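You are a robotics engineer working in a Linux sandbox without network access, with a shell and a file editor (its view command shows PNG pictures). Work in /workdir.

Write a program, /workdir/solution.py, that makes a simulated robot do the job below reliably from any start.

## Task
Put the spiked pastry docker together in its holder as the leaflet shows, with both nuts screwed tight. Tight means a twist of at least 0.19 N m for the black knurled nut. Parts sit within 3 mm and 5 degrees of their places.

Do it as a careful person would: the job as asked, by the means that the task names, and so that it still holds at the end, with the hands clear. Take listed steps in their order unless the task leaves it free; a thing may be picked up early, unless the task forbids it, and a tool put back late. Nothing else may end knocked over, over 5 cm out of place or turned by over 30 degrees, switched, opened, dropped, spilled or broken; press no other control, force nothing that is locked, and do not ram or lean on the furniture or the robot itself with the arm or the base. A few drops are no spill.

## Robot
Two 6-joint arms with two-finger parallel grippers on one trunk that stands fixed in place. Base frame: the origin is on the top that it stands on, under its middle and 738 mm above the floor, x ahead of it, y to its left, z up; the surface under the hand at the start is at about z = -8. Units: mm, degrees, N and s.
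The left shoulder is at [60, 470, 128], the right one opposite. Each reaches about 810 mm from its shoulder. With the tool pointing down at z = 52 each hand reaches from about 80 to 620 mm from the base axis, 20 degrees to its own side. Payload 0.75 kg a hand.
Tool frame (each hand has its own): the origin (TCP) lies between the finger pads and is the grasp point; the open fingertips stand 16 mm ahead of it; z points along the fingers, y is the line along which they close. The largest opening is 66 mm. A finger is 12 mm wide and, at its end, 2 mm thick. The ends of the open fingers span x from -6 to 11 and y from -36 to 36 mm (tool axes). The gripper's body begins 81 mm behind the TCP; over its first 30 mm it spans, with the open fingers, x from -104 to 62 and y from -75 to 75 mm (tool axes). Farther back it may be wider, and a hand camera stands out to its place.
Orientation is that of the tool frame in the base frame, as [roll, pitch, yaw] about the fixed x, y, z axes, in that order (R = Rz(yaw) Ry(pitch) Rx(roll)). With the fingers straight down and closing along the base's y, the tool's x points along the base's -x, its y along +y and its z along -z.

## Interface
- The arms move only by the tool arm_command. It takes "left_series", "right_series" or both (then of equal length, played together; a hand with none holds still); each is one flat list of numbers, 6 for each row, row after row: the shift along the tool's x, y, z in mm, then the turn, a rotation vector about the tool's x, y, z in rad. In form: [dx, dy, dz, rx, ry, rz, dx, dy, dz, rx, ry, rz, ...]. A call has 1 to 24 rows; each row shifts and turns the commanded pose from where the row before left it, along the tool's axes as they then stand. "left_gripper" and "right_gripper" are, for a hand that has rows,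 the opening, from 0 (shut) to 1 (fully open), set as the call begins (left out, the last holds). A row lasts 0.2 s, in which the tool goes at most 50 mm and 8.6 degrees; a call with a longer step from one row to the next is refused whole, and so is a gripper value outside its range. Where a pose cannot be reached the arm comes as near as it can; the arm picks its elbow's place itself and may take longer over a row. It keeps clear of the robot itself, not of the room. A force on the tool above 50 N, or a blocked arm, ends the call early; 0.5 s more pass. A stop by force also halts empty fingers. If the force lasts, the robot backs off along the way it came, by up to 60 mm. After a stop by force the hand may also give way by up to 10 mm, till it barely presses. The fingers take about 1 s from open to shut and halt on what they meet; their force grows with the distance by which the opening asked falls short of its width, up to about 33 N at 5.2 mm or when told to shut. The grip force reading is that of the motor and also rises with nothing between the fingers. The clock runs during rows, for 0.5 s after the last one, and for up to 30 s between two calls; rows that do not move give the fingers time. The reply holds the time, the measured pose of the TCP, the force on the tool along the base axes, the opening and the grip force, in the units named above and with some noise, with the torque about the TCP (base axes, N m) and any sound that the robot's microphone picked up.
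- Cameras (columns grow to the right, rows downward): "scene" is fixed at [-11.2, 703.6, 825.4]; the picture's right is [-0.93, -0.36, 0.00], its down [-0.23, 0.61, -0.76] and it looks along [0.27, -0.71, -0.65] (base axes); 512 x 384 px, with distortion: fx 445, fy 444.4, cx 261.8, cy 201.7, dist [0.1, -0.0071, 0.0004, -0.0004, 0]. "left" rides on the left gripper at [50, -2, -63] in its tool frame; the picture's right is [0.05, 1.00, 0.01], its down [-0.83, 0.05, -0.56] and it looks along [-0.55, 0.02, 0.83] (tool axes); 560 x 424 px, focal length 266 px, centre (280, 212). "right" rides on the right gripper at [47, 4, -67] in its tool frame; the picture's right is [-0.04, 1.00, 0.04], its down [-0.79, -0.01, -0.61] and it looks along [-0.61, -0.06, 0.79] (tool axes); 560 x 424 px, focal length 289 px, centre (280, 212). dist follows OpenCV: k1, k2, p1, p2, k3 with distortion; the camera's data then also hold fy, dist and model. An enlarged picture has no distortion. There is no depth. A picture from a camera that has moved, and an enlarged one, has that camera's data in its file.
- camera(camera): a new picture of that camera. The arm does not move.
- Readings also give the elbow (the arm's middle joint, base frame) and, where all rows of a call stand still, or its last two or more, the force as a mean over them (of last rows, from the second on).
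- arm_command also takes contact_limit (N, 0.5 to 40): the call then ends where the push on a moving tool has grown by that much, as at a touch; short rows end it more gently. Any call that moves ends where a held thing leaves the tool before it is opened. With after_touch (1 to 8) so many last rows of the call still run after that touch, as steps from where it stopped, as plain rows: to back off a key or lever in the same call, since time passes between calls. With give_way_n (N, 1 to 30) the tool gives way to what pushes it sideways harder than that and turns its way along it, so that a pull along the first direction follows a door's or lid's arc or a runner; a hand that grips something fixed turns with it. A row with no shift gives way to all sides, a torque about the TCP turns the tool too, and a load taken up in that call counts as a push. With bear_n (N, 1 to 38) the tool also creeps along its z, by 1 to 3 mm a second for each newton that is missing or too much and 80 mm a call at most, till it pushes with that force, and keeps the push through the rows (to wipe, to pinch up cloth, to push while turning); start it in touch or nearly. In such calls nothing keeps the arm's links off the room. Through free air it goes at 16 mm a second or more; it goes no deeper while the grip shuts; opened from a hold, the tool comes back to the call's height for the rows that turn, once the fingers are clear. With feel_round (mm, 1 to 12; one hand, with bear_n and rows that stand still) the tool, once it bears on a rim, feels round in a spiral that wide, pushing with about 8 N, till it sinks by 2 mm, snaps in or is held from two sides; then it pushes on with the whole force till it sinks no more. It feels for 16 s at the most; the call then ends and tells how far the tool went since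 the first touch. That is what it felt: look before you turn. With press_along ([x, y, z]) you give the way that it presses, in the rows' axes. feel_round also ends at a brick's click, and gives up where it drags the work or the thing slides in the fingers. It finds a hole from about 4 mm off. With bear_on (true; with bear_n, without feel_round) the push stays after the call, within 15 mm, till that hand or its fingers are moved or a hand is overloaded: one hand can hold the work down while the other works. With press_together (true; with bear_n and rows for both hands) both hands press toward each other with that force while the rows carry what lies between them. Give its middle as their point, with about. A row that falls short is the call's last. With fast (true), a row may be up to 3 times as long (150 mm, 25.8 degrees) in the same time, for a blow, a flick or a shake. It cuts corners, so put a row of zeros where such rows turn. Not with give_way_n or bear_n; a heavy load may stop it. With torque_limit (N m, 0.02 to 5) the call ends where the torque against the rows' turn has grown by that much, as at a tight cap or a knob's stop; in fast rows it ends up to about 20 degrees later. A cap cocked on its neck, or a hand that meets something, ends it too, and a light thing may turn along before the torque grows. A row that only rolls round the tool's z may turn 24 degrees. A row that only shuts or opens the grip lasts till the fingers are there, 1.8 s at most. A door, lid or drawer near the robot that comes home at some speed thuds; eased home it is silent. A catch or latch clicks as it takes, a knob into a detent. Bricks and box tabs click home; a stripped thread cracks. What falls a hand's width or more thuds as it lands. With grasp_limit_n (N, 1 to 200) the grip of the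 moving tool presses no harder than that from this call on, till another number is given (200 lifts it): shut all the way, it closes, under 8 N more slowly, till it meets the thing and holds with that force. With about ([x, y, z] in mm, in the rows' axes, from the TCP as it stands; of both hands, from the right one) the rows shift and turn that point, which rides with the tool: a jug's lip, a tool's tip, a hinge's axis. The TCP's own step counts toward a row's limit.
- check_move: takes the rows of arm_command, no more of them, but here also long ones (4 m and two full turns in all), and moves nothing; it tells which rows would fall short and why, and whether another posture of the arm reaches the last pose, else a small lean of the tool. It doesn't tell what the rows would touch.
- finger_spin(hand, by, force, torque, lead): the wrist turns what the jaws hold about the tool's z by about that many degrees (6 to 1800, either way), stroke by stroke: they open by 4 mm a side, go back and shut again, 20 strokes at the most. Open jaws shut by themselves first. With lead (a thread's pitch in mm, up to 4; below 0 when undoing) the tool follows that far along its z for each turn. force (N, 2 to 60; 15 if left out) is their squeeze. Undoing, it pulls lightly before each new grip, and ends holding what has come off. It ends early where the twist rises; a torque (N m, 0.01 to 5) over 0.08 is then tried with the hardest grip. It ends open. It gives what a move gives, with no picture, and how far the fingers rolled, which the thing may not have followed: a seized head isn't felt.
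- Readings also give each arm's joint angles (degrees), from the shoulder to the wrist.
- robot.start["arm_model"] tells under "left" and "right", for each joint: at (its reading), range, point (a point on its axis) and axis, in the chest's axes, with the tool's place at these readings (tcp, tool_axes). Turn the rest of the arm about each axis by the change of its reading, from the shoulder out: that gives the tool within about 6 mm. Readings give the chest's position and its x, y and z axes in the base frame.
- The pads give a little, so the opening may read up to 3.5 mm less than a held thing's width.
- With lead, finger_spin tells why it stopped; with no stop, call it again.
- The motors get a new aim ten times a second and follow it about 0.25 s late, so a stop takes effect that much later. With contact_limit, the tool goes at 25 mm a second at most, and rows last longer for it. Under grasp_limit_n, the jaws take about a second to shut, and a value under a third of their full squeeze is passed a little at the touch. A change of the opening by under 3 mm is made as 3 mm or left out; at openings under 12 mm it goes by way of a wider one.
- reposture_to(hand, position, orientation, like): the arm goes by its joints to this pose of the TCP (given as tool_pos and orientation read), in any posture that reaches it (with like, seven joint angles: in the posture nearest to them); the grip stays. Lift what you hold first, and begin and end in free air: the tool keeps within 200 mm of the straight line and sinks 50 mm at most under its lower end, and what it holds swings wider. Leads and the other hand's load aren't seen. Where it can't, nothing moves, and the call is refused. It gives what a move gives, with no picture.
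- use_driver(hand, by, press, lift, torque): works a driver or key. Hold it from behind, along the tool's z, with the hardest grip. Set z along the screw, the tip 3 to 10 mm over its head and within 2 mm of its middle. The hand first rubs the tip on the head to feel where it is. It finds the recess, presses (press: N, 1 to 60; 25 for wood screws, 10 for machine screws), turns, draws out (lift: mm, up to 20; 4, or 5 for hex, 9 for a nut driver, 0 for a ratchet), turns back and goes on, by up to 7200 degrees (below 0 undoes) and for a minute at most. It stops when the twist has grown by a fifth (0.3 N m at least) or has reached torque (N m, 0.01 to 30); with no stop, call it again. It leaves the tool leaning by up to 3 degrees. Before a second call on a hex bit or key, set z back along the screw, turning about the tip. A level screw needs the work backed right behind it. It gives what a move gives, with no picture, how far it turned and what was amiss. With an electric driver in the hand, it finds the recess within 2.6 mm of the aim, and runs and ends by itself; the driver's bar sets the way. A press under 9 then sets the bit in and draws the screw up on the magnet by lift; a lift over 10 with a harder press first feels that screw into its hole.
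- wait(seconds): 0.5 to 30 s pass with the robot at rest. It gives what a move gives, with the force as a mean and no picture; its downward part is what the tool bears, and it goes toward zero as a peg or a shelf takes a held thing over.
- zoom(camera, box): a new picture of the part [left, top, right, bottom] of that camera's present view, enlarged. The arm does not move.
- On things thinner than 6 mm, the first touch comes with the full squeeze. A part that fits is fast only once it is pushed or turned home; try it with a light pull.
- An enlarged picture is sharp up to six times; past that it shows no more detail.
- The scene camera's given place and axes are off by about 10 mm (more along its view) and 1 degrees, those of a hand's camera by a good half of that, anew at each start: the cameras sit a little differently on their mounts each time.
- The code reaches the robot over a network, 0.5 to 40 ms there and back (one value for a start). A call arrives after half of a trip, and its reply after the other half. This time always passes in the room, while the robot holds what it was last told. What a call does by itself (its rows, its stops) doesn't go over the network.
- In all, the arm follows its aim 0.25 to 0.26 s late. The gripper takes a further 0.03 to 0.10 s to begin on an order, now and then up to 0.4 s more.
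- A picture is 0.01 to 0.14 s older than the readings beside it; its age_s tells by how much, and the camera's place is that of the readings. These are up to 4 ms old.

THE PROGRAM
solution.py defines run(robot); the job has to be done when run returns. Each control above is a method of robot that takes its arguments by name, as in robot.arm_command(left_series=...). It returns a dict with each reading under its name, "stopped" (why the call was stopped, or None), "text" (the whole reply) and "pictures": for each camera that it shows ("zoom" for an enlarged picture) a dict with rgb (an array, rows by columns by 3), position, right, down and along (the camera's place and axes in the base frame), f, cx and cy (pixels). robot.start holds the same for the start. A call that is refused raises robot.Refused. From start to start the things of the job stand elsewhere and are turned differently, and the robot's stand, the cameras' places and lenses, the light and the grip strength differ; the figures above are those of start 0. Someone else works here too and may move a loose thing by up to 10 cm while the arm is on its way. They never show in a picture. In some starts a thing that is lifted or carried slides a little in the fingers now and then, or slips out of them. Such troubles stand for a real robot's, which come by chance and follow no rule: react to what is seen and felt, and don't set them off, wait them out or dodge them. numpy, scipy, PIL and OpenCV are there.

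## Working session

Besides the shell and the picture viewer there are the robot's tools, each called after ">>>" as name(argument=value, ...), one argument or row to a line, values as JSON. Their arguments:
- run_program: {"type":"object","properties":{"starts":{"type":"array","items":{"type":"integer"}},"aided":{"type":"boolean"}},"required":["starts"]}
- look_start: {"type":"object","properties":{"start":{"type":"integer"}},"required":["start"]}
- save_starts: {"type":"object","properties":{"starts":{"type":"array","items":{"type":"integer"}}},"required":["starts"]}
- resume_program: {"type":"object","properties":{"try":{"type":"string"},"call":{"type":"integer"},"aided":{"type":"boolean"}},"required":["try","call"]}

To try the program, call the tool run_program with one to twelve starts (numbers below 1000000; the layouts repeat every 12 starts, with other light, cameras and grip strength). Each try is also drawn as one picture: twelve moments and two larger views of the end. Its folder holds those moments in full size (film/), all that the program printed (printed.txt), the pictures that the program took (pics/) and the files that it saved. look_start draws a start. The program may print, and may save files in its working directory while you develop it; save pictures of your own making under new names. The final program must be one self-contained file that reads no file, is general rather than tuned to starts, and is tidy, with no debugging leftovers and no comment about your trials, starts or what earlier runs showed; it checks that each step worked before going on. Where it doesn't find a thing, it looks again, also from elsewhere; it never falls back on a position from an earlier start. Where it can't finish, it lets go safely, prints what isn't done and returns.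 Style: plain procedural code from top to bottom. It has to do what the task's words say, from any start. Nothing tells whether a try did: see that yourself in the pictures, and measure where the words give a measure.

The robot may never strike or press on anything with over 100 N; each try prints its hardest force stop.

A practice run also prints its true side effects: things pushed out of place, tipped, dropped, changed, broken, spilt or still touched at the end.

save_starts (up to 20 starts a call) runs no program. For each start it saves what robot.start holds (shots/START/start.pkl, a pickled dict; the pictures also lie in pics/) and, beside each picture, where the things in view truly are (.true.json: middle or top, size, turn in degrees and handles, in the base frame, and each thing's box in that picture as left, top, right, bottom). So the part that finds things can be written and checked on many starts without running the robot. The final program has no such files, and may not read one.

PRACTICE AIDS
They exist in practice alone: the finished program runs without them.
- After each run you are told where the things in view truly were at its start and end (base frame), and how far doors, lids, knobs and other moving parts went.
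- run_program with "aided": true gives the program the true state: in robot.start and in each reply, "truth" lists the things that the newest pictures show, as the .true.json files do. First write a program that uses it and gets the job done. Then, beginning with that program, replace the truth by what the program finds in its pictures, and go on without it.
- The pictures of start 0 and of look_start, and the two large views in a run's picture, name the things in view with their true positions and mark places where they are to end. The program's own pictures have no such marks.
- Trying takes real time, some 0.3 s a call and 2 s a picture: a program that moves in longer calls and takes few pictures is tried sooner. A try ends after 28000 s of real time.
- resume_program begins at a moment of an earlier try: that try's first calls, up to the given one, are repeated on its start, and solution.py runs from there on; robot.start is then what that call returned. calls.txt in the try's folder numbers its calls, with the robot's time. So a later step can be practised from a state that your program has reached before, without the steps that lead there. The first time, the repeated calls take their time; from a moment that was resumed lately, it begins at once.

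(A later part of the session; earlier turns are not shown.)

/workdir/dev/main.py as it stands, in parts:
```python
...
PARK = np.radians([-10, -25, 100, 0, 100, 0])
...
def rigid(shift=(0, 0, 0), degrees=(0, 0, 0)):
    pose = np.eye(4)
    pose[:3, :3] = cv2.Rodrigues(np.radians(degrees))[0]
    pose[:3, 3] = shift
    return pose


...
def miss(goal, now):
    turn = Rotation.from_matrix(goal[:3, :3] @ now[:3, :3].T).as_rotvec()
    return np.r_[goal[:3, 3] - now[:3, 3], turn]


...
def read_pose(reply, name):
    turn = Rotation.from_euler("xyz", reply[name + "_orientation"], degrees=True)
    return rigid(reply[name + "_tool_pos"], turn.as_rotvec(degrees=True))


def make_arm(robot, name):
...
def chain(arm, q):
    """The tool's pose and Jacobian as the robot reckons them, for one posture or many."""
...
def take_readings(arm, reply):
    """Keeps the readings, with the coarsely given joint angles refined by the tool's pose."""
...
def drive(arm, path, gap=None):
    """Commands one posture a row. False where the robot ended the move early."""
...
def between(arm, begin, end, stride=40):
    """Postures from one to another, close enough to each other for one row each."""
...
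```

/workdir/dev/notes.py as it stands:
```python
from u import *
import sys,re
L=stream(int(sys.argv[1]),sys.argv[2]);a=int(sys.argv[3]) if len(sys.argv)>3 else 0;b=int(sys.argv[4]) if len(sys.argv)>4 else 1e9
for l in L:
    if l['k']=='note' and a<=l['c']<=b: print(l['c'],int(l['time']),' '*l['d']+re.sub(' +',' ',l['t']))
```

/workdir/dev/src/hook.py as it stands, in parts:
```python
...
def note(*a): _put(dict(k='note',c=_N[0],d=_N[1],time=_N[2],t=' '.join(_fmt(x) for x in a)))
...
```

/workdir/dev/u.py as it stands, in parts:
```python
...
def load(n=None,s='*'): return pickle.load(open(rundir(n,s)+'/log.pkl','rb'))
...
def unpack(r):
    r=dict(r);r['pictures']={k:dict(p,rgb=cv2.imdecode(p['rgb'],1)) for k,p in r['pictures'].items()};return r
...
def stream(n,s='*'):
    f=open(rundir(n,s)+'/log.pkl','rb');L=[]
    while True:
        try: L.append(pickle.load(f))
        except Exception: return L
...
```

```bash
cd /workdir/dev && cat > calls.py <<'EOF'
from u import *
import sys
exec(open('main.py').read())
L=stream(int(sys.argv[1]),sys.argv[2]);cmd={h:read_pose(L[0]['r'],h) for h in ('left','right')}
for l in L:
    if l['k']=='call' and l['n']=='arm_command':
        h='left' if 'left_series' in l['kw'] else 'right';R=np.reshape(l['kw'][h+'_series'],(-1,6));r=l['r'];c=l['c'];n=len(R);old=cmd[h]
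        for x in R: cmd[h]=cmd[h]@rigid(x[:3],np.degrees(x[3:]))
        P=read_pose(r,h);m=miss(cmd[h],P)
        if eval(sys.argv[3]): print(c,h[0],n,'step',miss(cmd[h],old)[:3].round(1),'at',P[:3,3],'cmd-at',m[:3].round(1),np.degrees(m[3:]).round(1),'F',r[h+'_force'],'tw %.2f'%(-P[:3,2]@r[h+'_torque']),'g',r[h+'_finger_gap'],r['stopped'] or '',*([r[h+'_joint angles']] if len(sys.argv)>4 else []))
EOF
python3 calls.py 19 6 "n>6 and c>170 and c<720 and h=='right'" | cut -c1-150 | sed 's/  */ /g' | awk 'NR%2==0'; python3 calls.py 19 6 "337<c<366" q| sed 's/  */ /g'
```

```text
181 r 21 step [ -17. 446.7 -124. ] at [276.1 -62.2 171.6] cmd-at [-2.4 -1.8 8.3] [ 1.4 -0.3 -0. ] F [5.0, 9.0, 1.5] tw 0.01 g 66.0 
185 r 11 step [ 13.2 -25.6 -0. ] at [ 266.7 -107.2 173.5] cmd-at [ 0.1 -3. 6.5] [ 1.1 -0.1 0.1] F [1.1, 5.0, -0.1] tw -0.06 g 66.0 
189 r 11 step [ 6.7 27.7 -0.1] at [305. -81.4 178.1] cmd-at [-2.4 1.8 1.7] [0.9 0.1 0.8] F [-3.9, -7.1, -3.5] tw -0.06 g 66.0 
193 r 24 step [-53.4 -43.1 143.9] at [ 87.9 -190.6 206.5] cmd-at [-2.2 -2.2 3.1] [ 0.7 0.7 -0.1] F [2.3, 3.9, 0.4] tw 0.06 g 66.0 
215 r 24 step [142.3 86.9 106.9] at [281.7 -63.9 167.8] cmd-at [2.1 0.3 2.5] [ 0.7 0.1 -0.6] F [-2.4, -6.3, -2.5] tw 0.09 g 48.2 
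246 r 8 step [-23.4 29.2 8.2] at [264.2 -46.9 173.9] cmd-at [-1.7 1.2 4.7] [0.7 0.1 0.7] F [-2.5, -5.7, -1.1] tw -0.06 g 66.0 
251 r 11 step [ 99.8 32.5 -113.3] at [404.7 -41.1 61.6] cmd-at [-0.9 -1.5 3.7] [ 0.9 0. -0.4] F [3.2, 3.7, 0.7] tw 0.11 g 35.0 
268 r 12 step [-46.7 -14.7 -3.9] at [288.2 -62.7 158.1] cmd-at [-3.5 -0.9 10.4] [ 1.4 -0.1 0. ] F [4.2, 7.7, 1.3] tw 0.08 g 19.7 
320 r 24 step [ 40.7 -30.6 -0. ] at [305.1 -72.7 168.4] cmd-at [ 0.3 -3.2 10.2] [ 1.2 -0.3 0. ] F [5.2, 7.7, 1.9] tw -0.06 g 65.5 
337 r 24 step [ 71. 192.6 120.1] at [ 283.2 -111.3 181.2] cmd-at [-1.4 3.4 3. ] [ 0.6 0.1 -0.4] F [-2.2, -6.3, -2.4] tw 0.03 g 48.2 
388 r 8 step [-20.3 19. 1.8] at [278. -64. 167.6] cmd-at [-1.6 7.3 5.2] [-1.9 0.1 -1.1] F [-2.9, -4.8, -2.1] tw -0.04 g 66.0 
393 r 11 step [ 21.5 109.6 -117.2] at [339.4 22.6 60.9] cmd-at [-1.7 -1.5 -4.4] [-2.4 0.6 -1.5] F [0.0, 1.3, 1.9] tw 0.05 g 35.0 
421 r 15 step [-20.4 -58.9 -5.3] at [295.2 -77.6 153.7] cmd-at [-0.1 2.1 11.2] [-1.6 -0.1 -2.3] F [4.1, 8.2, 1.7] tw 0.07 g 19.9 
471 r 24 step [ 39.5 -32. 1.8] at [302.5 -84. 150.3] cmd-at [ 1.3 5.4 10.3] [-5.8 1.8 -1.9] F [4.1, 8.5, 0.6] tw -0.08 g 65.8 
479 r 11 step [-123.2 50.1 -21. ] at [200.3 170.3 65.1] cmd-at [ 5.6 1.1 -12.9] [-5.3 2.4 -2.2] F [1.8, 8.2, -0.2] tw 0.07 g 62.8 
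546 r 8 step [-22.5 25.5 15. ] at [260.3 -41.3 171.5] cmd-at [5.3 8.6 6.4] [-5.4 2.2 -2.2] F [3.9, 9.8, 1.7] tw -0.06 g 66.0 
551 r 18 step [-180.1 103.4 -117.4] at [123.4 36.1 70.5] cmd-at [ 1.8 2.9 -8.3] [-6.4 2.8 -2.9] F [-0.1, 0.4, 2.7] tw 0.06 g 35.0 
617 r 17 step [43.5 -8.1 -1.6] at [303.3 -86.6 160.2] cmd-at [ 5.3 10.7 1.7] [-9.9 3.5 -2.9] F [-4.6, -5.9, -2.2] tw -0.04 g 66.0 
637 r 21 step [ -41.5 -157.4 158.3] at [278.9 -59.9 191.9] cmd-at [ 9.3 15.3 -2.1] [-9.7 3.6 -3.1] F [-0.1, 1.4, 1.0] tw -0.05 g 48.2 
680 r 17 step [ 43.2 -10. -1.1] at [298.1 -76. 195.2] cmd-at [ 8. 17.2 -1.8] [-9.6 3.7 -2.6] F [-4.5, -6.8, -3.2] tw -0.04 g 66.0 
699 r 19 step [ 80.4 321.1 47.9] at [276.7 -88.4 185.2] cmd-at [ 4.6 19.8 2.7] [-9.6 3.5 -2.5] F [-3.7, -5.5, -2.3] tw -0.09 g 24.5 
338 r 5 step [ 4. 43.6 -14.1] at [287. -66.2 166.8] cmd-at [-1.2 1.9 3.3] [ 0.7 0.1 -0.3] F [-3.7, -7.0, -1.5] tw 0.08 g 48.2 [60.0, 20.3, 0.0, 74.0, 1.5, 84.5, 140.5]
340 r 3 step [ -0.6 0.5 -12.2] at [285.2 -62.1 157.7] cmd-at [ 0. -1.7 0.2] [ 0.7 0.4 -0.2] F [-0.3, 1.4, 1.5] tw -0.05 g 48.2 [59.7, 20.4, 0.0, 75.6, 3.4, 82.0, 140.5]
341 r 2 step [ 0.9 -2.6 -4.8] at [285.7 -64.7 149.5] cmd-at [ 0.5 -1.7 3.6] [ 0.8 0.2 -0.2] F [1.6, 4.0, 2.2] tw -0.06 g 48.2 [59.2, 20.4, 0.0, 77.2, 4.1, 80.7, 139.6]
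342 r 1 step [ 0.6 -0.4 2.2] at [285.7 -65.4 149.3] cmd-at [ 1.1 -1.4 6. ] [ 0.8 -0.1 -0.3] F [0.1, 1.2, -0.2] tw -0.05 g 48.2 [59.1, 20.4, 0.0, 77.2, 4.1, 80.8, 139.5]
343 r 1 step [0.6 0. 2.4] at [285.5 -66.5 149. ] cmd-at [ 1.9 -0.3 8.7] [ 1.1 -0.4 -0.5] F [-1.8, -2.0, -2.5] tw -0.10 g 48.2 [59.1, 20.4, 0.0, 77.2, 4.1, 81.1, 139.5]
344 r 1 step [0.7 0.8 2.7] at [286.8 -66.5 151.9] cmd-at [1.3 0.5 8.5] [ 1.4 -0.4 -0.6] F [-2.0, -2.7, -2.7] tw 0.07 g 48.2 [59.1, 20.4, 0.0, 76.7, 3.8, 81.6, 139.5]
345 r 1 step [-0.1 0.8 0.1] at [286.8 -65.2 153.3] cmd-at [1.2 0. 7.1] [ 1.4 -0.2 -0.7] F [-2.2, -2.7, -2.0] tw 0.04 g 48.2 [59.1, 20.4, 0.0, 76.5, 3.9, 81.5, 139.6]
346 r 1 step [-0.1 -0.1 -1.6] at [287.5 -64.3 153.3] cmd-at [ 0.4 -0.9 5.5] [ 1. -0. -0.8] F [-0.1, -0.2, -0.1] tw 0.07 g 48.2 [59.1, 20.4, 0.0, 76.5, 3.9, 81.2, 139.6]
347 r 1 step [-0.6 -0.7 -1.6] at [287.7 -63.8 152.1] cmd-at [-0.5 -2.1 5.1] [ 0.7 0.3 -0.8] F [3.1, 3.4, 1.1] tw 0.07 g 48.2 [59.1, 20.4, 0.0, 76.7, 3.9, 80.8, 139.6]
348 r 1 step [-0.8 -1. -0. ] at [287.3 -64.7 151.6] cmd-at [-0.8 -2.3 5.6] [ 0.6 0.3 -0.7] F [2.0, 4.2, 1.0] tw 0.08 g 48.2 [59.1, 20.4, 0.0, 76.8, 3.9, 81.0, 139.7]
349 r 1 step [-0.5 -0.4 -0. ] at [287. -65.2 151.6] cmd-at [-1. -2.2 5.6] [ 0.6 0.4 -0.7] F [3.0, 3.0, 0.6] tw 0.05 g 48.2 [59.1, 20.4, 0.0, 76.8, 3.9, 81.1, 139.8]
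350 r 1 step [-0.3 -0.1 0. ] at [286.8 -65.8 150.4] cmd-at [-1.1 -1.7 6.8] [ 0.7 0.4 -0.4] F [2.8, 5.0, 1.0] tw 0.05 g 48.2 [59.1, 20.4, 0.0, 77.0, 3.9, 81.1, 139.9]
351 r 1 step [-0.1 0.3 1.3] at [286.6 -66.2 150.4] cmd-at [-1. -0.9 8.1] [ 0.9 0.3 -0.4] F [1.3, 2.3, -0.2] tw 0.06 g 48.2 [59.1, 20.4, 0.0, 77.0, 3.9, 81.2, 139.9]
352 r 1 step [0. 0.6 1.3] at [285.5 -66.1 150.4] cmd-at [ 0.1 -0.4 9.4] [ 1.2 0.1 -0.1] F [-0.8, -1.1, -1.4] tw -0.03 g 48.2 [59.1, 20.4, 0.0, 77.0, 4.1, 81.3, 139.9]
353 r 1 step [0.8 0.5 1.3] at [285.2 -66.3 150.9] cmd-at [ 1.1 0.3 10.2] [ 1.4 -0.2 0. ] F [-1.9, -2.8, -2.1] tw -0.06 g 48.2 [59.1, 20.4, 0.0, 76.9, 4.1, 81.6, 139.9]
354 r 1 step [1. 0.7 0.8] at [286.7 -65. 153.9] cmd-at [ 0.6 -0.3 7.9] [ 1.3 -0.2 -0.2] F [-0.2, -0.7, -1.2] tw -0.04 g 48.2 [59.1, 20.4, 0.0, 76.3, 4.0, 81.7, 139.5]
355 r 1 step [-0.1 -0.2 -2. ] at [287.2 -63.8 154.2] cmd-at [ 0. -1.7 5.6] [ 0.9 0. -0.4] F [0.7, 3.1, 0.8] tw -0.08 g 48.2 [59.1, 20.4, 0.0, 76.3, 4.0, 81.3, 139.4]
356 r 1 step [-0.4 -1. -2.1] at [287.3 -63.9 152.9] cmd-at [-0.5 -2.6 4.9] [ 0.6 0.1 -0.6] F [0.0, 2.8, -0.3] tw 0.07 g 48.2 [59.1, 20.4, 0.0, 76.5, 4.0, 81.1, 139.4]
357 r 1 step [-0.5 -1. -2. ] at [286.5 -65.3 149.1] cmd-at [-0.2 -2.2 6.6] [ 0.5 0.1 -0.6] F [1.2, 1.6, 0.2] tw 0.11 g 48.2 [59.1, 20.4, 0.0, 77.2, 4.0, 80.7, 139.4]
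358 r 1 step [ 0.1 0. -2. ] at [286.5 -65.1 149.1] cmd-at [-0.1 -2.4 4.6] [ 0.5 0.1 -0.8] F [0.9, 3.7, 2.2] tw 0.03 g 48.2 [59.1, 20.4, 0.0, 77.2, 4.0, 80.7, 139.5]
359 r 1 step [ 0.1 -0.1 -2. ] at [286.1 -65.8 147.2] cmd-at [ 0.4 -1.8 4.5] [ 0.6 0. -0.9] F [2.2, 4.1, 2.1] tw 0.04 g 48.2 [59.1, 20.4, 0.0, 77.6, 4.0, 80.4, 139.5]
360 r 1 step [ 0.4 0.4 -2. ] at [286.4 -65.3 147.2] cmd-at [ 0.5 -1.9 2.5] [ 0.6 0.1 -1. ] F [0.8, 0.8, 1.3] tw 0.00 g 48.2 [59.1, 20.4, 0.0, 77.6, 4.0, 80.2, 139.5]
361 r 1 step [ 0.2 -0. -2. ] at [286.7 -64.8 145.9] cmd-at [ 0.3 -2.4 1.8] [ 0.4 0. -0.7] F [1.4, 1.7, 2.0] tw 0.05 g 48.2 [59.1, 20.4, 0.0, 77.9, 4.1, 79.8, 139.8]
362 r 1 step [-0. -0.3 -2. ] at [287.2 -65.9 143.1] cmd-at [-0.2 -1.7 2.6] [ 0.5 0.3 -0.5] F [1.4, 3.0, 1.7] tw 0.02 g 48.2 [59.1, 20.5, 0.0, 78.4, 3.8, 79.4, 140.0]
363 r 1 step [-0.4 0.4 -2. ] at [286.6 -65.8 140.8] cmd-at [ 0. -1.3 3. ] [ 0.6 0.2 -0.1] F [1.5, 3.7, 1.8] tw -0.08 g 48.2 [59.1, 20.5, 0.0, 78.8, 3.9, 78.9, 139.9]
364 r 1 step [ 0. 0.4 -5. ] at [286.9 -65.4 137.2] cmd-at [-0.2 -1.4 1.6] [ 0.4 0.4 -0. ] F [-0.2, 1.1, 1.8] tw -0.06 g 48.2 [59.1, 20.5, 0.0, 79.5, 3.9, 77.9, 139.9]
365 r 1 step [-0.1 0. -5. ] at [286.6 -65.1 132.8] cmd-at [-0.1 -1.6 1. ] [ 0.2 0.5 -0.3] F [0.8, 0.4, 1.8] tw -0.08 g 48.2 [59.1, 20.5, 0.0, 80.3, 4.0, 76.8, 139.2]
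```

```bash
cd /workdir/dev && python3 calls.py 19 6 "364<c<374 or 294<c<316" | sed 's/  */ /g'; python3 - <<'EOF'
from u import *
import re,collections
L=stream(19,6)
C=collections.Counter()
for l in L:
    if l['k']=='call' and l['n']=='arm_command':
        for k in l['r']: 
            if not k.startswith(('left_','right_','chest')): C[k]+=1
        if l['c'] in (367,): print(l['r']['text'][-700:])
print(C)
EOF
```

```text
295 r 1 step [ 0.1 0.1 -4. ] at [284. -64.3 126.4] cmd-at [-1.4 0.7 0.9] [0.4 0.5 0. ] F [-2.5, -4.7, -1.3] tw 0.01 g 19.7 
296 r 2 step [ 0.6 0.6 -5. ] at [285.3 -62.5 124.8] cmd-at [-2.1 -0.4 -2.5] [ 0. 0.7 -0.1] F [0.3, 1.5, 5.9] tw -0.00 g 19.7 
297 r 2 step [-0.3 -0.7 -5. ] at [285.5 -62.1 124.8] cmd-at [-2.6 -1.5 -7.5] [-0.5 1. -0.2] F [-0.5, -0.4, 11.8] tw 0.00 g 19.7 
298 r 1 step [-0.1 -0. 8. ] at [283.8 -64.1 125.1] cmd-at [-1. 0.5 0.2] [ 0.1 0.5 -0.1] F [-3.1, -3.8, 1.0] tw 0.06 g 19.7 
299 r 2 step [ 1.6 0.5 -5. ] at [285.2 -63.1 124.9] cmd-at [-0.8 -0. -4.6] [ 0. 0.4 -0.2] F [-2.1, -2.8, 5.2] tw 0.04 g 19.7 
300 r 2 step [ 0.6 -0.3 -5. ] at [286.3 -61.5 124.8] cmd-at [-1.3 -1.9 -9.5] [-0.6 0.7 -0.3] F [0.1, 1.2, 13.0] tw 0.02 g 19.7 
301 r 1 step [-0.2 -1.6 -3.9] at [286.2 -61.5 124.7] cmd-at [ -1.5 -3.5 -13.3] [-1.7 1.5 -0.4] F [-1.6, -4.1, 14.2] tw 0.08 g 19.7 
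302 r 1 step [-0.2 -1.6 -3.9] at [286. -61.3 124.6] cmd-at [ -1.4 -5.3 -17.1] [-2.1 1.8 -0.4] F [-1.8, -1.9, 15.6] tw 0.06 g 19.7 
303 r 2 step [-0.1 -1.7 -5. ] at [286.2 -61.2 124.5] cmd-at [ -1.7 -7.1 -22. ] [-2.6 1.8 -0.3] F [1.0, 1.6, 22.2] tw 0.09 g 19.6 
304 r 1 step [-0. -0. 8.] at [285.7 -61.7 124.5] cmd-at [ -1.2 -6.6 -14. ] [-2.4 1.7 -0.2] F [-0.7, 1.4, 12.5] tw -0.06 g 19.6 
305 r 1 step [-1.7 -1.5 -3.9] at [285.6 -61.6 124.4] cmd-at [ -2.9 -8.2 -17.8] [-2.7 1.9 -0.1] F [2.8, 7.4, 18.6] tw -0.05 g 19.6 
306 r 1 step [-1.6 -1.6 -3.9] at [285.5 -61.6 124.4] cmd-at [ -4.4 -9.8 -21.6] [-3.2 2.2 0.1] F [3.9, 9.0, 19.9] tw -0.04 g 19.6 
307 r 1 step [-1.6 -1.6 -3.8] at [285.4 -61.7 124.3] cmd-at [ -5.9 -11.3 -25.4] [-3.8 2.7 0.2] F [3.5, 8.3, 24.7] tw 0.02 g 19.6 
308 r 1 step [-0. -0. 8.] at [284.2 -63.4 124.5] cmd-at [ -4.7 -9.6 -17.6] [-3.4 2.4 0.2] F [1.1, 3.5, 15.5] tw 0.01 g 19.6 
309 r 2 step [ 0.3 0.6 -5. ] at [284.1 -63.3 124.4] cmd-at [ -4.3 -9. -22.5] [-3.1 2.3 0.3] F [0.4, 3.2, 18.9] tw 0.00 g 19.6 
310 r 2 step [ 0.4 0.5 -5. ] at [284.4 -63.2 124.3] cmd-at [ -4.2 -8.6 -27.3] [-2.9 2.2 0.2] F [1.9, 2.0, 25.7] tw -0.10 g 19.6 
311 r 1 step [-0. -0. 8.] at [284.1 -63.3 124.4] cmd-at [ -4. -8.5 -19.4] [-2.9 2.1 0.1] F [0.1, 1.5, 16.4] tw -0.06 g 19.6 
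312 r 2 step [ 0.4 -1.1 -5. ] at [284.1 -63.3 124.3] cmd-at [ -3.6 -9.7 -24.3] [-3.2 2.1 -0.1] F [1.4, 3.1, 20.7] tw -0.08 g 19.6 
313 r 1 step [-0. -0. 8.] at [284. -63.5 124.4] cmd-at [ -3.5 -9.5 -16.4] [-3. 2. -0.] F [-0.4, 3.3, 13.4] tw -0.04 g 19.6 
315 r 1 step [0. 0. 0.] at [281.1 -70.4 108.6] cmd-at [-0.6 -2.6 -0.6] [ 0.1 0.6 -0.2] F [-0.7, -0.3, 1.7] tw -0.06 g 35.5 
365 r 1 step [-0.1 0. -5. ] at [286.6 -65.1 132.8] cmd-at [-0.1 -1.6 1. ] [ 0.2 0.5 -0.3] F [0.8, 0.4, 1.8] tw -0.08 g 48.2 
366 r 2 step [ 0.1 -0.2 -5. ] at [286.8 -65.2 128.3] cmd-at [-0.2 -1.7 0.5] [ 0. 0.5 -0.6] F [-0.1, -0.4, 1.6] tw 0.03 g 48.2 
367 r 2 step [-0. -0.1 -5. ] at [287.6 -64.2 127.2] cmd-at [-1. -2.8 -3.4] [-0.2 0.7 -0.8] F [0.9, 1.9, 8.5] tw 0.05 g 48.2 
368 r 1 step [-0.1 -0. 8. ] at [286.3 -65.5 127.5] cmd-at [ 0.2 -1.5 4.3] [ 0.2 0.4 -0.7] F [-3.0, -1.9, -0.4] tw 0.05 g 48.2 
369 r 2 step [ 1.2 0.2 -5. ] at [286.6 -65.1 127.2] cmd-at [ 1.1 -1.7 -0.4] [ 0.2 0.2 -0.9] F [-1.2, -0.3, 2.0] tw 0.04 g 48.2 
370 r 2 step [ 0.9 -0.2 -5. ] at [288.7 -63.5 124.4] cmd-at [-0.1 -3.5 -2.7] [-0.2 0.4 -1. ] F [0.4, 0.6, 1.8] tw 0.08 g 48.2 
371 r 2 step [-0.5 -1.3 -5. ] at [288.2 -64.2 117.6] cmd-at [-0.1 -4.1 -0.9] [-0.4 0.5 -0.6] F [0.2, 2.2, 2.7] tw 0.07 g 48.2 
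372 r 2 step [-0.1 -0.8 -5. ] at [287.9 -64.4 113.8] cmd-at [ 0.1 -4.7 -2.1] [-0.4 0.5 -0.3] F [0.7, 2.9, 3.2] tw -0.05 g 48.2 
373 r 2 step [ 0.1 -0.7 -5. ] at [287.9 -64.3 109. ] cmd-at [ 0.1 -5.5 -2.4] [-0.7 0.5 -0.1] F [1.8, 3.3, 3.7] tw -0.05 g 48.2 
303.1]
left_orientation: [-179.9, 5.1, -170.0]
left_force: [4.0, 0.2, 3.1]
left_torque: [0.0, -0.1, 0.03]
left_finger_gap: 66.0
left_grasp_force: 0.0
left_joint angles: [-9.4, -25.0, 0.0, 100.2, 0.0, 99.7, 0.5]
left_elbow: [-12.1, 458.0, 425.0]
right_tool_pos: [287.6, -64.2, 127.2]
right_orientation: [-178.8, -4.6, 98.9]
right_force: [0.9, 1.9, 8.5]
right_torque: [-0.11, 0.08, 0.06]
right_finger_gap: 48.2
right_grasp_force: 30.3
right_joint angles: [59.1, 20.7, 0.0, 81.1, 4.0, 75.4, 139.2]
right_elbow: [143.0, -330.9, 388.0]
right joints allow a turn about the tool's z of: [30.0, -310.0]
chest position: [-0.1, 0.0, 128.1]
chest axes: [[1.0, 0.0, 0.0001], [0.0, 1.0, 0.0], [-0.0001, 0.0, 1.0]]
Counter({'stopped': 1564, 'text': 1564, 'time': 1564, 'truth': 1564, 'pictures': 1564, "right joints allow a turn about the tool's z of": 1420, "left joints allow a turn about the tool's z of": 144, 'right hand out of reach, approached as far as the arm can': 3, 'heard': 1, 'stopped in row 2 (right hand)': 1})
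```

```bash
cd /workdir/dev && python3 calls.py 19 6 "373<c<389" q | sed 's/  */ /g'; python3 - <<'EOF'
from u import *
L=stream(19,6)
for l in L:
    if l['k']=='call' and l['n']=='arm_command':
        for k in l['r']: 
            if 'reach' in k or 'heard' in k or 'stopped in' in k: print(l['c'],k,l['r'][k],l['r']['stopped'])
EOF
```

```text
374 r 2 step [ 0.1 -0.7 -5. ] at [287.6 -64.2 104.2] cmd-at [ 0.5 -6.3 -2.6] [-0.9 0.5 -0.4] F [0.1, 5.4, 3.9] tw -0.07 g 48.2 [59.2, 21.8, 0.0, 83.9, 3.7, 71.6, 139.3]
375 r 2 step [ 0.3 -0.8 -5. ] at [287.6 -64.1 98.9] cmd-at [ 0.9 -7.2 -2.3] [-1.1 0.5 -0.7] F [0.6, 5.4, 3.4] tw 0.07 g 48.2 [59.2, 22.1, 0.0, 84.5, 3.7, 70.7, 139.2]
376 r 2 step [ 0.3 -0.9 -5. ] at [287.5 -64.3 94.9] cmd-at [ 1.3 -7.9 -3.3] [-1.2 0.6 -1. ] F [0.0, 4.6, 3.0] tw -0.01 g 48.2 [59.4, 22.3, 0.0, 84.9, 3.4, 70.1, 139.3]
377 r 2 step [ 0.4 -0.8 -5. ] at [286.7 -63.9 90.7] cmd-at [ 2.5 -9.1 -4.2] [-0.9 0.3 -1.1] F [1.0, 4.9, 3.0] tw -0.02 g 48.2 [59.5, 22.8, 0.0, 84.9, 3.3, 70.0, 139.7]
378 r 2 step [ 0.9 -1. -5. ] at [287. -64.2 84.4] cmd-at [ 3.1 -9.8 -2.9] [-1.3 0.5 -0.9] F [1.2, 8.3, 3.6] tw 0.02 g 48.2 [59.6, 23.0, 0.0, 85.9, 3.0, 68.5, 140.3]
379 r 1 step [ 0.8 -0.9 -3.9] at [285.4 -63.9 79.7] cmd-at [ 5.5 -11. -2.1] [-1. 0.9 -1.1] F [-1.4, 4.5, 3.0] tw -0.06 g 48.2 [59.6, 23.6, 0.0, 85.9, 3.4, 68.5, 139.8]
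380 r 1 step [ 2.1 -1.1 -4. ] at [285.8 -63.8 77.7] cmd-at [ 7.2 -12.2 -4.1] [-1.1 0.9 -1.4] F [-1.2, 7.1, 3.5] tw -0.05 g 48.2 [59.3, 23.7, 0.0, 86.1, 4.1, 68.1, 139.1]
381 r 1 step [ 1.9 -1.3 -4. ] at [286.6 -64. 74.9] cmd-at [ 8.3 -13.3 -5.2] [-1.3 0.8 -1.5] F [-0.2, 8.7, 3.8] tw -0.05 g 48.2 [59.1, 23.9, 0.0, 86.4, 4.4, 67.5, 139.0]
382 r 2 step [ 1.2 -1. -5.1] at [287.1 -63.7 70.1] cmd-at [ 9. -14.6 -5.5] [-1.6 0.4 -1.5] F [-1.2, 8.0, 3.7] tw 0.03 g 48.2 [59.0, 24.3, 0.0, 86.8, 4.5, 66.9, 138.9]
383 r 1 step [ 0.9 -1.1 -3.5] at [286.8 -63.7 66.9] cmd-at [ 10.2 -15.8 -5.8] [-2. 0.1 -1.6] F [-1.8, 10.9, 4.1] tw 0.02 g 48.2 [59.1, 24.5, 0.0, 87.1, 4.5, 66.3, 138.9]
385 r 1 step [0. 0. 0.] at [286.9 -63.8 66.3] cmd-at [ 10.1 -15.7 -5.2] [-2. 0.2 -1.6] F [-1.6, -1.3, -0.3] tw 0.02 g 63.2 [59.1, 24.5, 0.0, 87.2, 4.4, 66.1, 139.0]
386 r 1 step [0. 0. 0.] at [286.9 -63.8 66.3] cmd-at [ 10.1 -15.7 -5.2] [-1.9 0.2 -1.6] F [-2.4, -1.6, 0.1] tw -0.00 g 63.2 [59.1, 24.5, 0.0, 87.2, 4.4, 66.1, 139.0]
387 r 8 step [ -0.2 3.8 109.9] at [296.3 -79.9 156.3] cmd-at [ 0.5 4.2 14.7] [-1.2 -0.4 -1.8] F [0.2, 2.2, -2.6] tw 0.04 g 63.2 [56.8, 19.2, 0.0, 77.8, 4.5, 82.1, 136.9]
388 r 8 step [-20.3 19. 1.8] at [278. -64. 167.6] cmd-at [-1.6 7.3 5.2] [-1.9 0.1 -1.1] F [-2.9, -4.8, -2.1] tw -0.04 g 66.0 [60.6, 19.1, 0.0, 75.7, 2.7, 83.1, 96.7]
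385 right hand out of reach, approached as far as the arm can row 1 (row 1: the arm can't take that pose from this posture; short by 0.0 mm and 3.0 degrees) None
466 right hand out of reach, approached as far as the arm can row 1 (row 1: the arm can't take that pose from this posture; short by 0.0 mm and 5.0 degrees) None
612 right hand out of reach, approached as far as the arm can row 1 (row 1: the arm can't take that pose from this posture; short by 0.0 mm and 4.0 degrees) None
1064 heard thud stopped in row 2 (right hand): the held thing left the tool; the commanded pose is now the measured one
1064 stopped in row 2 (right hand) the held thing left the tool; the commanded pose is now the measured one stopped in row 2 (right hand): the held thing left the tool; the commanded pose is now the measured one
```

```bash
cd /workdir/dev && python3 notes.py 19 6 1040 2058 | grep -v "settle\|lower\|travel\|load True" | cut -c1-130 | head -60; python3 calls.py 19 6 "1060<c<1067" | sed 's/  */ /g'; cat > w6.py <<'EOF'
from u import *
exec(open('main.py').read())
L=stream(19,6);rb=Record(start=unpack(L[0]['r']));A={h:make_arm(rb,h) for h in ('left','right')};D=[]
for l in L:
    if l['k']=='call' and l['n']=='arm_command' and l['c']<384:
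        h='left' if 'left_series' in l['kw'] else 'right';a=A[h]
        for x in np.reshape(l['kw'][h+'_series'],(-1,6)):
            g=chain(a,a.aim)[0]@rigid(x[:3],np.degrees(x[3:]))
            for i in range(6): P,J=chain(a,a.aim);a.aim=a.aim+np.linalg.solve(J,miss(g,P))
        take_readings(a,l['r']);d=np.degrees(a.aim-a.q)
        if l['c'] in (297,300,303,367,378,383): print(l['c'],d,l['r'][h+'_force'])
        if not (295<l['c']<315 or l['c']>366): D.append(d)
print(np.percentile(D,[0,5,50,95,100],axis=0))
EOF
python3 w6.py
```

```text
1064 912    STOPPED stopped in row 2 (right hand): the held thing left the tool; the commanded pose is now the measured one
1064 912   < thread False
1064 912   > put_down right right
1064 912   < put_down None
1064 912   > search side arm <275.0 -101.2 162.8 y-100 t1.9 s1.000>
1067 916   < search None
1067 916   > pick right side arm<195.2 -82.8 7.7 y9 t0.0 s0.968>
1084 936   < pick True
1084 936   > thread right <280.6 -97.6 117.7 y-100 t0.0 s0.968>
1237 1053   < thread False
1237 1053   > put_down right right
1252 1070   < put_down None
1252 1070   > pick right side arm<401.5 -391.7 7.7 y-120 t0.0 s0.968>
1268 1084   < pick True
1268 1084   > thread right <280.6 -97.6 117.7 y-100 t0.0 s0.968>
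1413 1196   < thread False
1413 1196   > put_down right right
1428 1212   < put_down None
1428 1212   > pick right side arm<401.5 -391.7 7.7 y-150 t0.0 s0.968>
1442 1224   < pick True
1442 1224   > thread right <280.6 -97.6 117.7 y-100 t0.0 s0.968>
1552 1309   < thread True
1552 1309   > inspect right side arm 30.0 122
1556 1316   < inspect None
1556 1316   > search side arm <280.6 -97.6 117.7 y-100 t0.0 s0.968>
1618 1416   < search None
1618 1416   > search side arm <280.6 -96.2 117.7 y-101 t0.0 s0.968>
1680 1519   < search None
1680 1519   > search side arm <280.6 -96.2 117.7 y-101 t0.0 s0.968>
1743 1622   < search None
1743 1622   > search side arm <280.6 -96.2 117.7 y-101 t0.0 s0.968>
1806 1725   < search None
1806 1725   > search side arm <280.6 -96.2 117.7 y-101 t0.0 s0.968>
1869 1828   < search None
1869 1828   > search side arm <280.6 -96.2 117.7 y-101 t0.0 s0.968>
1931 1932   < search None
1931 1932   > search side arm <280.6 -96.2 117.7 y-101 t0.0 s0.968>
1994 2034   < search None
1994 2034   > search side arm <280.6 -96.2 117.7 y-101 t0.0 s0.968>
2056 2138   < search None
2058 2143 cpu 95.7
1061 r 1 step [-0.5 -0.9 -1.9] at [276.3 -84.8 150.8] cmd-at [-1.9 9.6 2.4] [-10.7 4.1 -2.8] F [3.3, 5.8, 5.5] tw 0.08 g 24.5 
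1062 r 1 step [-0.4 -0.9 -1.9] at [276.1 -85. 150.7] cmd-at [-2.2 9. 0.6] [-10.7 4.2 -2.9] F [0.4, 0.1, 5.4] tw 0.09 g 24.5 
1063 r 1 step [-0.3 -0.7 -1.9] at [276.1 -85.1 150.7] cmd-at [-2.4 8.4 -1.4] [-10.8 4.2 -2.9] F [3.1, 3.3, 8.9] tw 0.07 g 24.5 
1064 r 2 step [ 1.3 3.3 24.8] at [272.5 -90.9 161. ] cmd-at [ 2.4 17.5 13.1] [-8.7 2.9 -2.8] F [-2.0, -3.4, -1.6] tw -0.02 g 0.0 stopped in row 2 (right hand): the held thing left the tool; the commanded pose is now the measured one
1065 r 10 step [-61.6 -40.5 57.7] at [ 212.3 -142.8 206.6] cmd-at [ 1. 29. 25.2] [-8.7 3.1 -2.7] F [1.6, 1.7, -0.6] tw 0.07 g 66.0 
297 [-0.09  0.49  0.7   0.63 -0.23 -0.09] [-0.5, -0.4, 11.8]
300 [-0.11  0.57  0.96  0.31 -0.67  0.14] [0.1, 1.2, 13.0]
303 [-0.4   1.81  1.44  0.3  -0.1  -0.19] [1.0, 1.6, 22.2]
367 [-0.3  -0.04  0.73  0.52 -0.13  0.37] [0.9, 1.9, 8.5]
378 [-0.84 -0.2   0.87 -0.34  0.69  0.18] [1.2, 8.3, 3.6]
383 [-1.72  0.03  1.07 -1.04  0.66  0.3 ] [-1.8, 10.9, 4.1]
[[-0.86 -2.56 -1.27 -0.5  -1.06 -1.05]
 [-0.63 -1.69 -0.38 -0.17 -0.69 -0.89]
 [-0.31 -0.46  0.44  0.52 -0.12 -0.22]
 [ 0.1   0.04  1.22  1.03  0.44  0.37]
 [ 0.21  0.22  1.63  1.63  0.79  0.59]]
```

```bash
cd /workdir/dev && python3 - <<'EOF'
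from u import *
import collections
for n in (15,16):
    L=load(n);M=[l for l in L if l['k']=='move']
    for l in M[-14:]: print(n,np.degrees(l['cmd'])-np.array(l['r']['right_joint angles'])[[0,1,3,4,5,6]],l['r']['right_torque'],l['r']['right_finger_gap'])
for n in range(6,17):
  for l in load(n):
    if l['k']=='move':
        for k in l['r']:
            if 'reach' in k: print(n,l['r'][k])
EOF
cat main.py > /tmp/x.py; cat >> /tmp/x.py <<'EOF'

def run(robot):
    arm=make_arm(robot,'right')
    def st(t): note(t,np.degrees(arm.aim-arm.q),miss(chain(arm,arm.aim)[0],chain(arm,arm.q)[0])[:3],chain(arm,arm.q)[0])
    def tour():
        for q in (np.radians([59,22,84,4,70,139]),np.radians([59,28,84,4,64,139]),PARK): drive(arm,between(arm,arm.aim,q-[0,.3,0,0,0,0]));st('at')
    tour()
    for i in range(2):
        P=chain(arm,arm.q)[0];like=np.insert(np.degrees(arm.q),2,0)
        r=robot.reposture_to(hand='right',position=P[:3,3].tolist(),orientation=Rotation.from_matrix(P[:3,:3]).as_euler('xyz',degrees=True).tolist(),like=like.tolist())
        note(r['time'],r['stopped'],[k for k in r if not k.startswith(('left_','right_'))]);arm.aim=arm.q;take_readings(arm,r);st('repostured')
        tour()
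        r=robot.arm_command(right_series=[5,5,0,.05,0,0]);take_readings(arm,r)
EOF
cat /tmp/x.py src/hook.py > ../solution.py
```

```text
16 [-0.46  0.31  0.24  0.45  0.16 -0.25] [-0.09, 0.08, 0.03] 66.0
16 [-0.36  0.07  0.16  0.21  0.02 -0.75] [-0.04, -0.07, -0.12] 66.0
16 [-0.36  0.07  0.16  0.31  0.02 -0.75] [0.03, 0.04, -0.06] 26.0
16 [-0.18  0.11  0.15  0.3  -0.07  0.12] [0.01, -0.07, 0.02] 66.0Traceback (most recent call last):
  File "<stdin>", line 7, in <module>
  File "/workdir/dev/u.py", line 8, in load
    def load(n=None,s='*'): return pickle.load(open(rundir(n,s)+'/log.pkl','rb'))
                                               ~~~~^^^^^^^^^^^^^^^^^^^^^^^^^^^^^
FileNotFoundError: [Errno 2] No such file or directory: '/workdir/runs/006_start10/log.pkl'
```

>>> run_program(
  starts=[6],
  aided=true,
)

```text
start 6: the program ran to its end; ended at 28 s after 13 calls; force stops 0; side effects: none; picture: runs/020_start6/film.png
truly, at the start (base frame, mm): spiked wheel middle [209.0, 166.0, 3.0], turned 17.0 degrees; blue spacer middle [410.0, -50.0, 0.0], turned -122.0 degrees; spiked wheel middle [151.0, -157.0, 3.0], turned -12.0 degrees; blue spacer middle [334.0, 31.0, 0.0], turned 174.0 degrees; spiked wheel middle [335.0, 122.0, 3.0], turned -54.0 degrees; blue spacer middle [134.0, 24.0, 0.0], turned -147.0 degrees; spiked wheel middle [220.0, -309.0, 3.0], turned 18.0 degrees; side arm middle [220.0, -399.0, 14.0], turned 25.0 degrees; black knurled nut middle [343.0, -263.0, 2.0], turned 113.0 degrees; black knurled nut middle [378.0, -147.0, 2.0], turned 10.0 degrees; chestnut paste roll middle [449.0, 455.0, 16.0], turned -96.0 degrees; clear barrel middle [342.0, 395.0, 20.0], turned -75.0 degrees; red seal ring middle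 [359.0, 483.0, -2.0]; paste board middle [449.0, 455.0, -3.0], turned -96.0 degrees; piston middle [480.0, 382.0, 35.0], turned -65.0 degrees; docker frame middle [282.0, -149.0, 66.0], turned -95.0 degrees
truly, at the end (base frame, mm): spiked wheel middle [209.0, 166.0, 3.0], turned 17.0 degrees; blue spacer middle [410.0, -50.0, 0.0], turned -122.0 degrees; spiked wheel middle [151.0, -157.0, 3.0], turned -12.0 degrees; blue spacer middle [334.0, 31.0, 0.0], turned 174.0 degrees; spiked wheel middle [335.0, 122.0, 3.0], turned -54.0 degrees; blue spacer middle [134.0, 24.0, 0.0], turned -147.0 degrees; spiked wheel middle [220.0, -309.0, 3.0], turned 18.0 degrees; side arm middle [220.0, -399.0, 14.0], turned 25.0 degrees; black knurled nut middle [343.0, -263.0, 2.0], turned 113.0 degrees; black knurled nut middle [378.0, -147.0, 2.0], turned 10.0 degrees; chestnut paste roll middle [449.0, 455.0, 16.0], turned -96.0 degrees; clear barrel middle [342.0, 395.0, 20.0], turned -75.0 degrees; red seal ring middle [359.0, 483.0, -2.0]; paste board middle [449.0, 455.0, -3.0], turned -96.0 degrees; piston middle [480.0, 382.0, 35.0], turned -65.0 degrees; round knob middle [477.0, 311.0, 6.0], turned -142.0 degrees
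```

```bash
cd /workdir/dev && python3 notes.py 20 6
```

```text
1 2 at [-0.24 -0.06 -0.18 0.69 -0.62 0.17] [1.02 2.31 2.51] <283.0 -74.1 239.9 y102 t20.6 s1.000>
2 3 at [-0.24 0.2 -0.3 0.83 -0.33 -0.41] [0.84 2.44 0.85] <298.8 -49.4 199.7 y101 t21.0 s1.000>
3 7 at [ 0.26 0.01 0.21 -0.76 0.23 -0.21] [-1.1 -1.69 -1.57] <230.5 -498.2 366.7 y170 t22.7 s1.000>
4 8 8.6 None (stopped text time chest position chest axes truth pictures)
4 8 repostured [-0.13 -0.03 -0.14 0.16 -0.22 -0. ] [0.69 0.04 1.19] <229.8 -498.3 365.5 y170 t22.3 s1.000>
5 12 at [ 0.06 -0.47 -0.21 0.22 -0.84 0.18] [0.31 2.7 6.11] <283.7 -74.5 236.3 y101 t20.1 s1.000>
6 13 at [ 0.1 -0.45 -0.21 -0.2 -0.42 0.09] [0.63 1.46 5.64] <299.0 -48.4 194.9 y100 t20.5 s1.000>
7 17 at [-1.23 -0.01 -0.71 0.25 0.3 -1.32] [-1.11 -2.69 3.73] <230.5 -497.2 361.4 y170 t21.8 s1.000>
9 18 18.9 None (stopped text time chest position chest axes truth pictures)
9 18 repostured [-0.17 0.01 -0.12 0.23 0.01 -0.11] [0.03 0.29 0.6 ] <226.1 -493.2 359.3 y170 t21.7 s1.000>
10 22 at [ 0.05 -0.17 -1.04 0.19 -0.44 0.21] [1.44 4.33 8.63] <282.6 -76.1 233.8 y101 t19.9 s1.000>
11 23 at [ 0.11 -0.48 -0.83 0. -0.4 0.12] [1.25 3.77 9.86] <298.4 -50.7 190.7 y100 t19.9 s1.000>
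12 27 at [-0.63 -0.48 -0.06 0.18 0.11 -0.51] [-2.51 -0.89 1.65] <231.9 -499.0 363.5 y170 t21.8 s1.000>
13 28 cpu 0.37
```

```bash
cd /workdir/dev && python3 - <<'EOF'
from u import *
for n in (12,13,14,15):
  try: L=load(n)
  except Exception as e: print(n,e);continue
  M=[l for l in L if l['k']=='move']
  print(n,len(M),[l['r'][k] for l in M for k in l['r'] if 'reach' in k][:3])
  S=[l for l in M if l['r']['right_torque'][2]>.25]
  for l in S[-9:]: print('  ',np.degrees(l['cmd'])-np.array(l['r']['right_joint angles'])[[0,1,3,4,5,6]],l['r']['right_torque'],l['r']['right_finger_gap'])
EOF
```

```text
12 15 []
13 15 []
14 8 []
15 0 []
```

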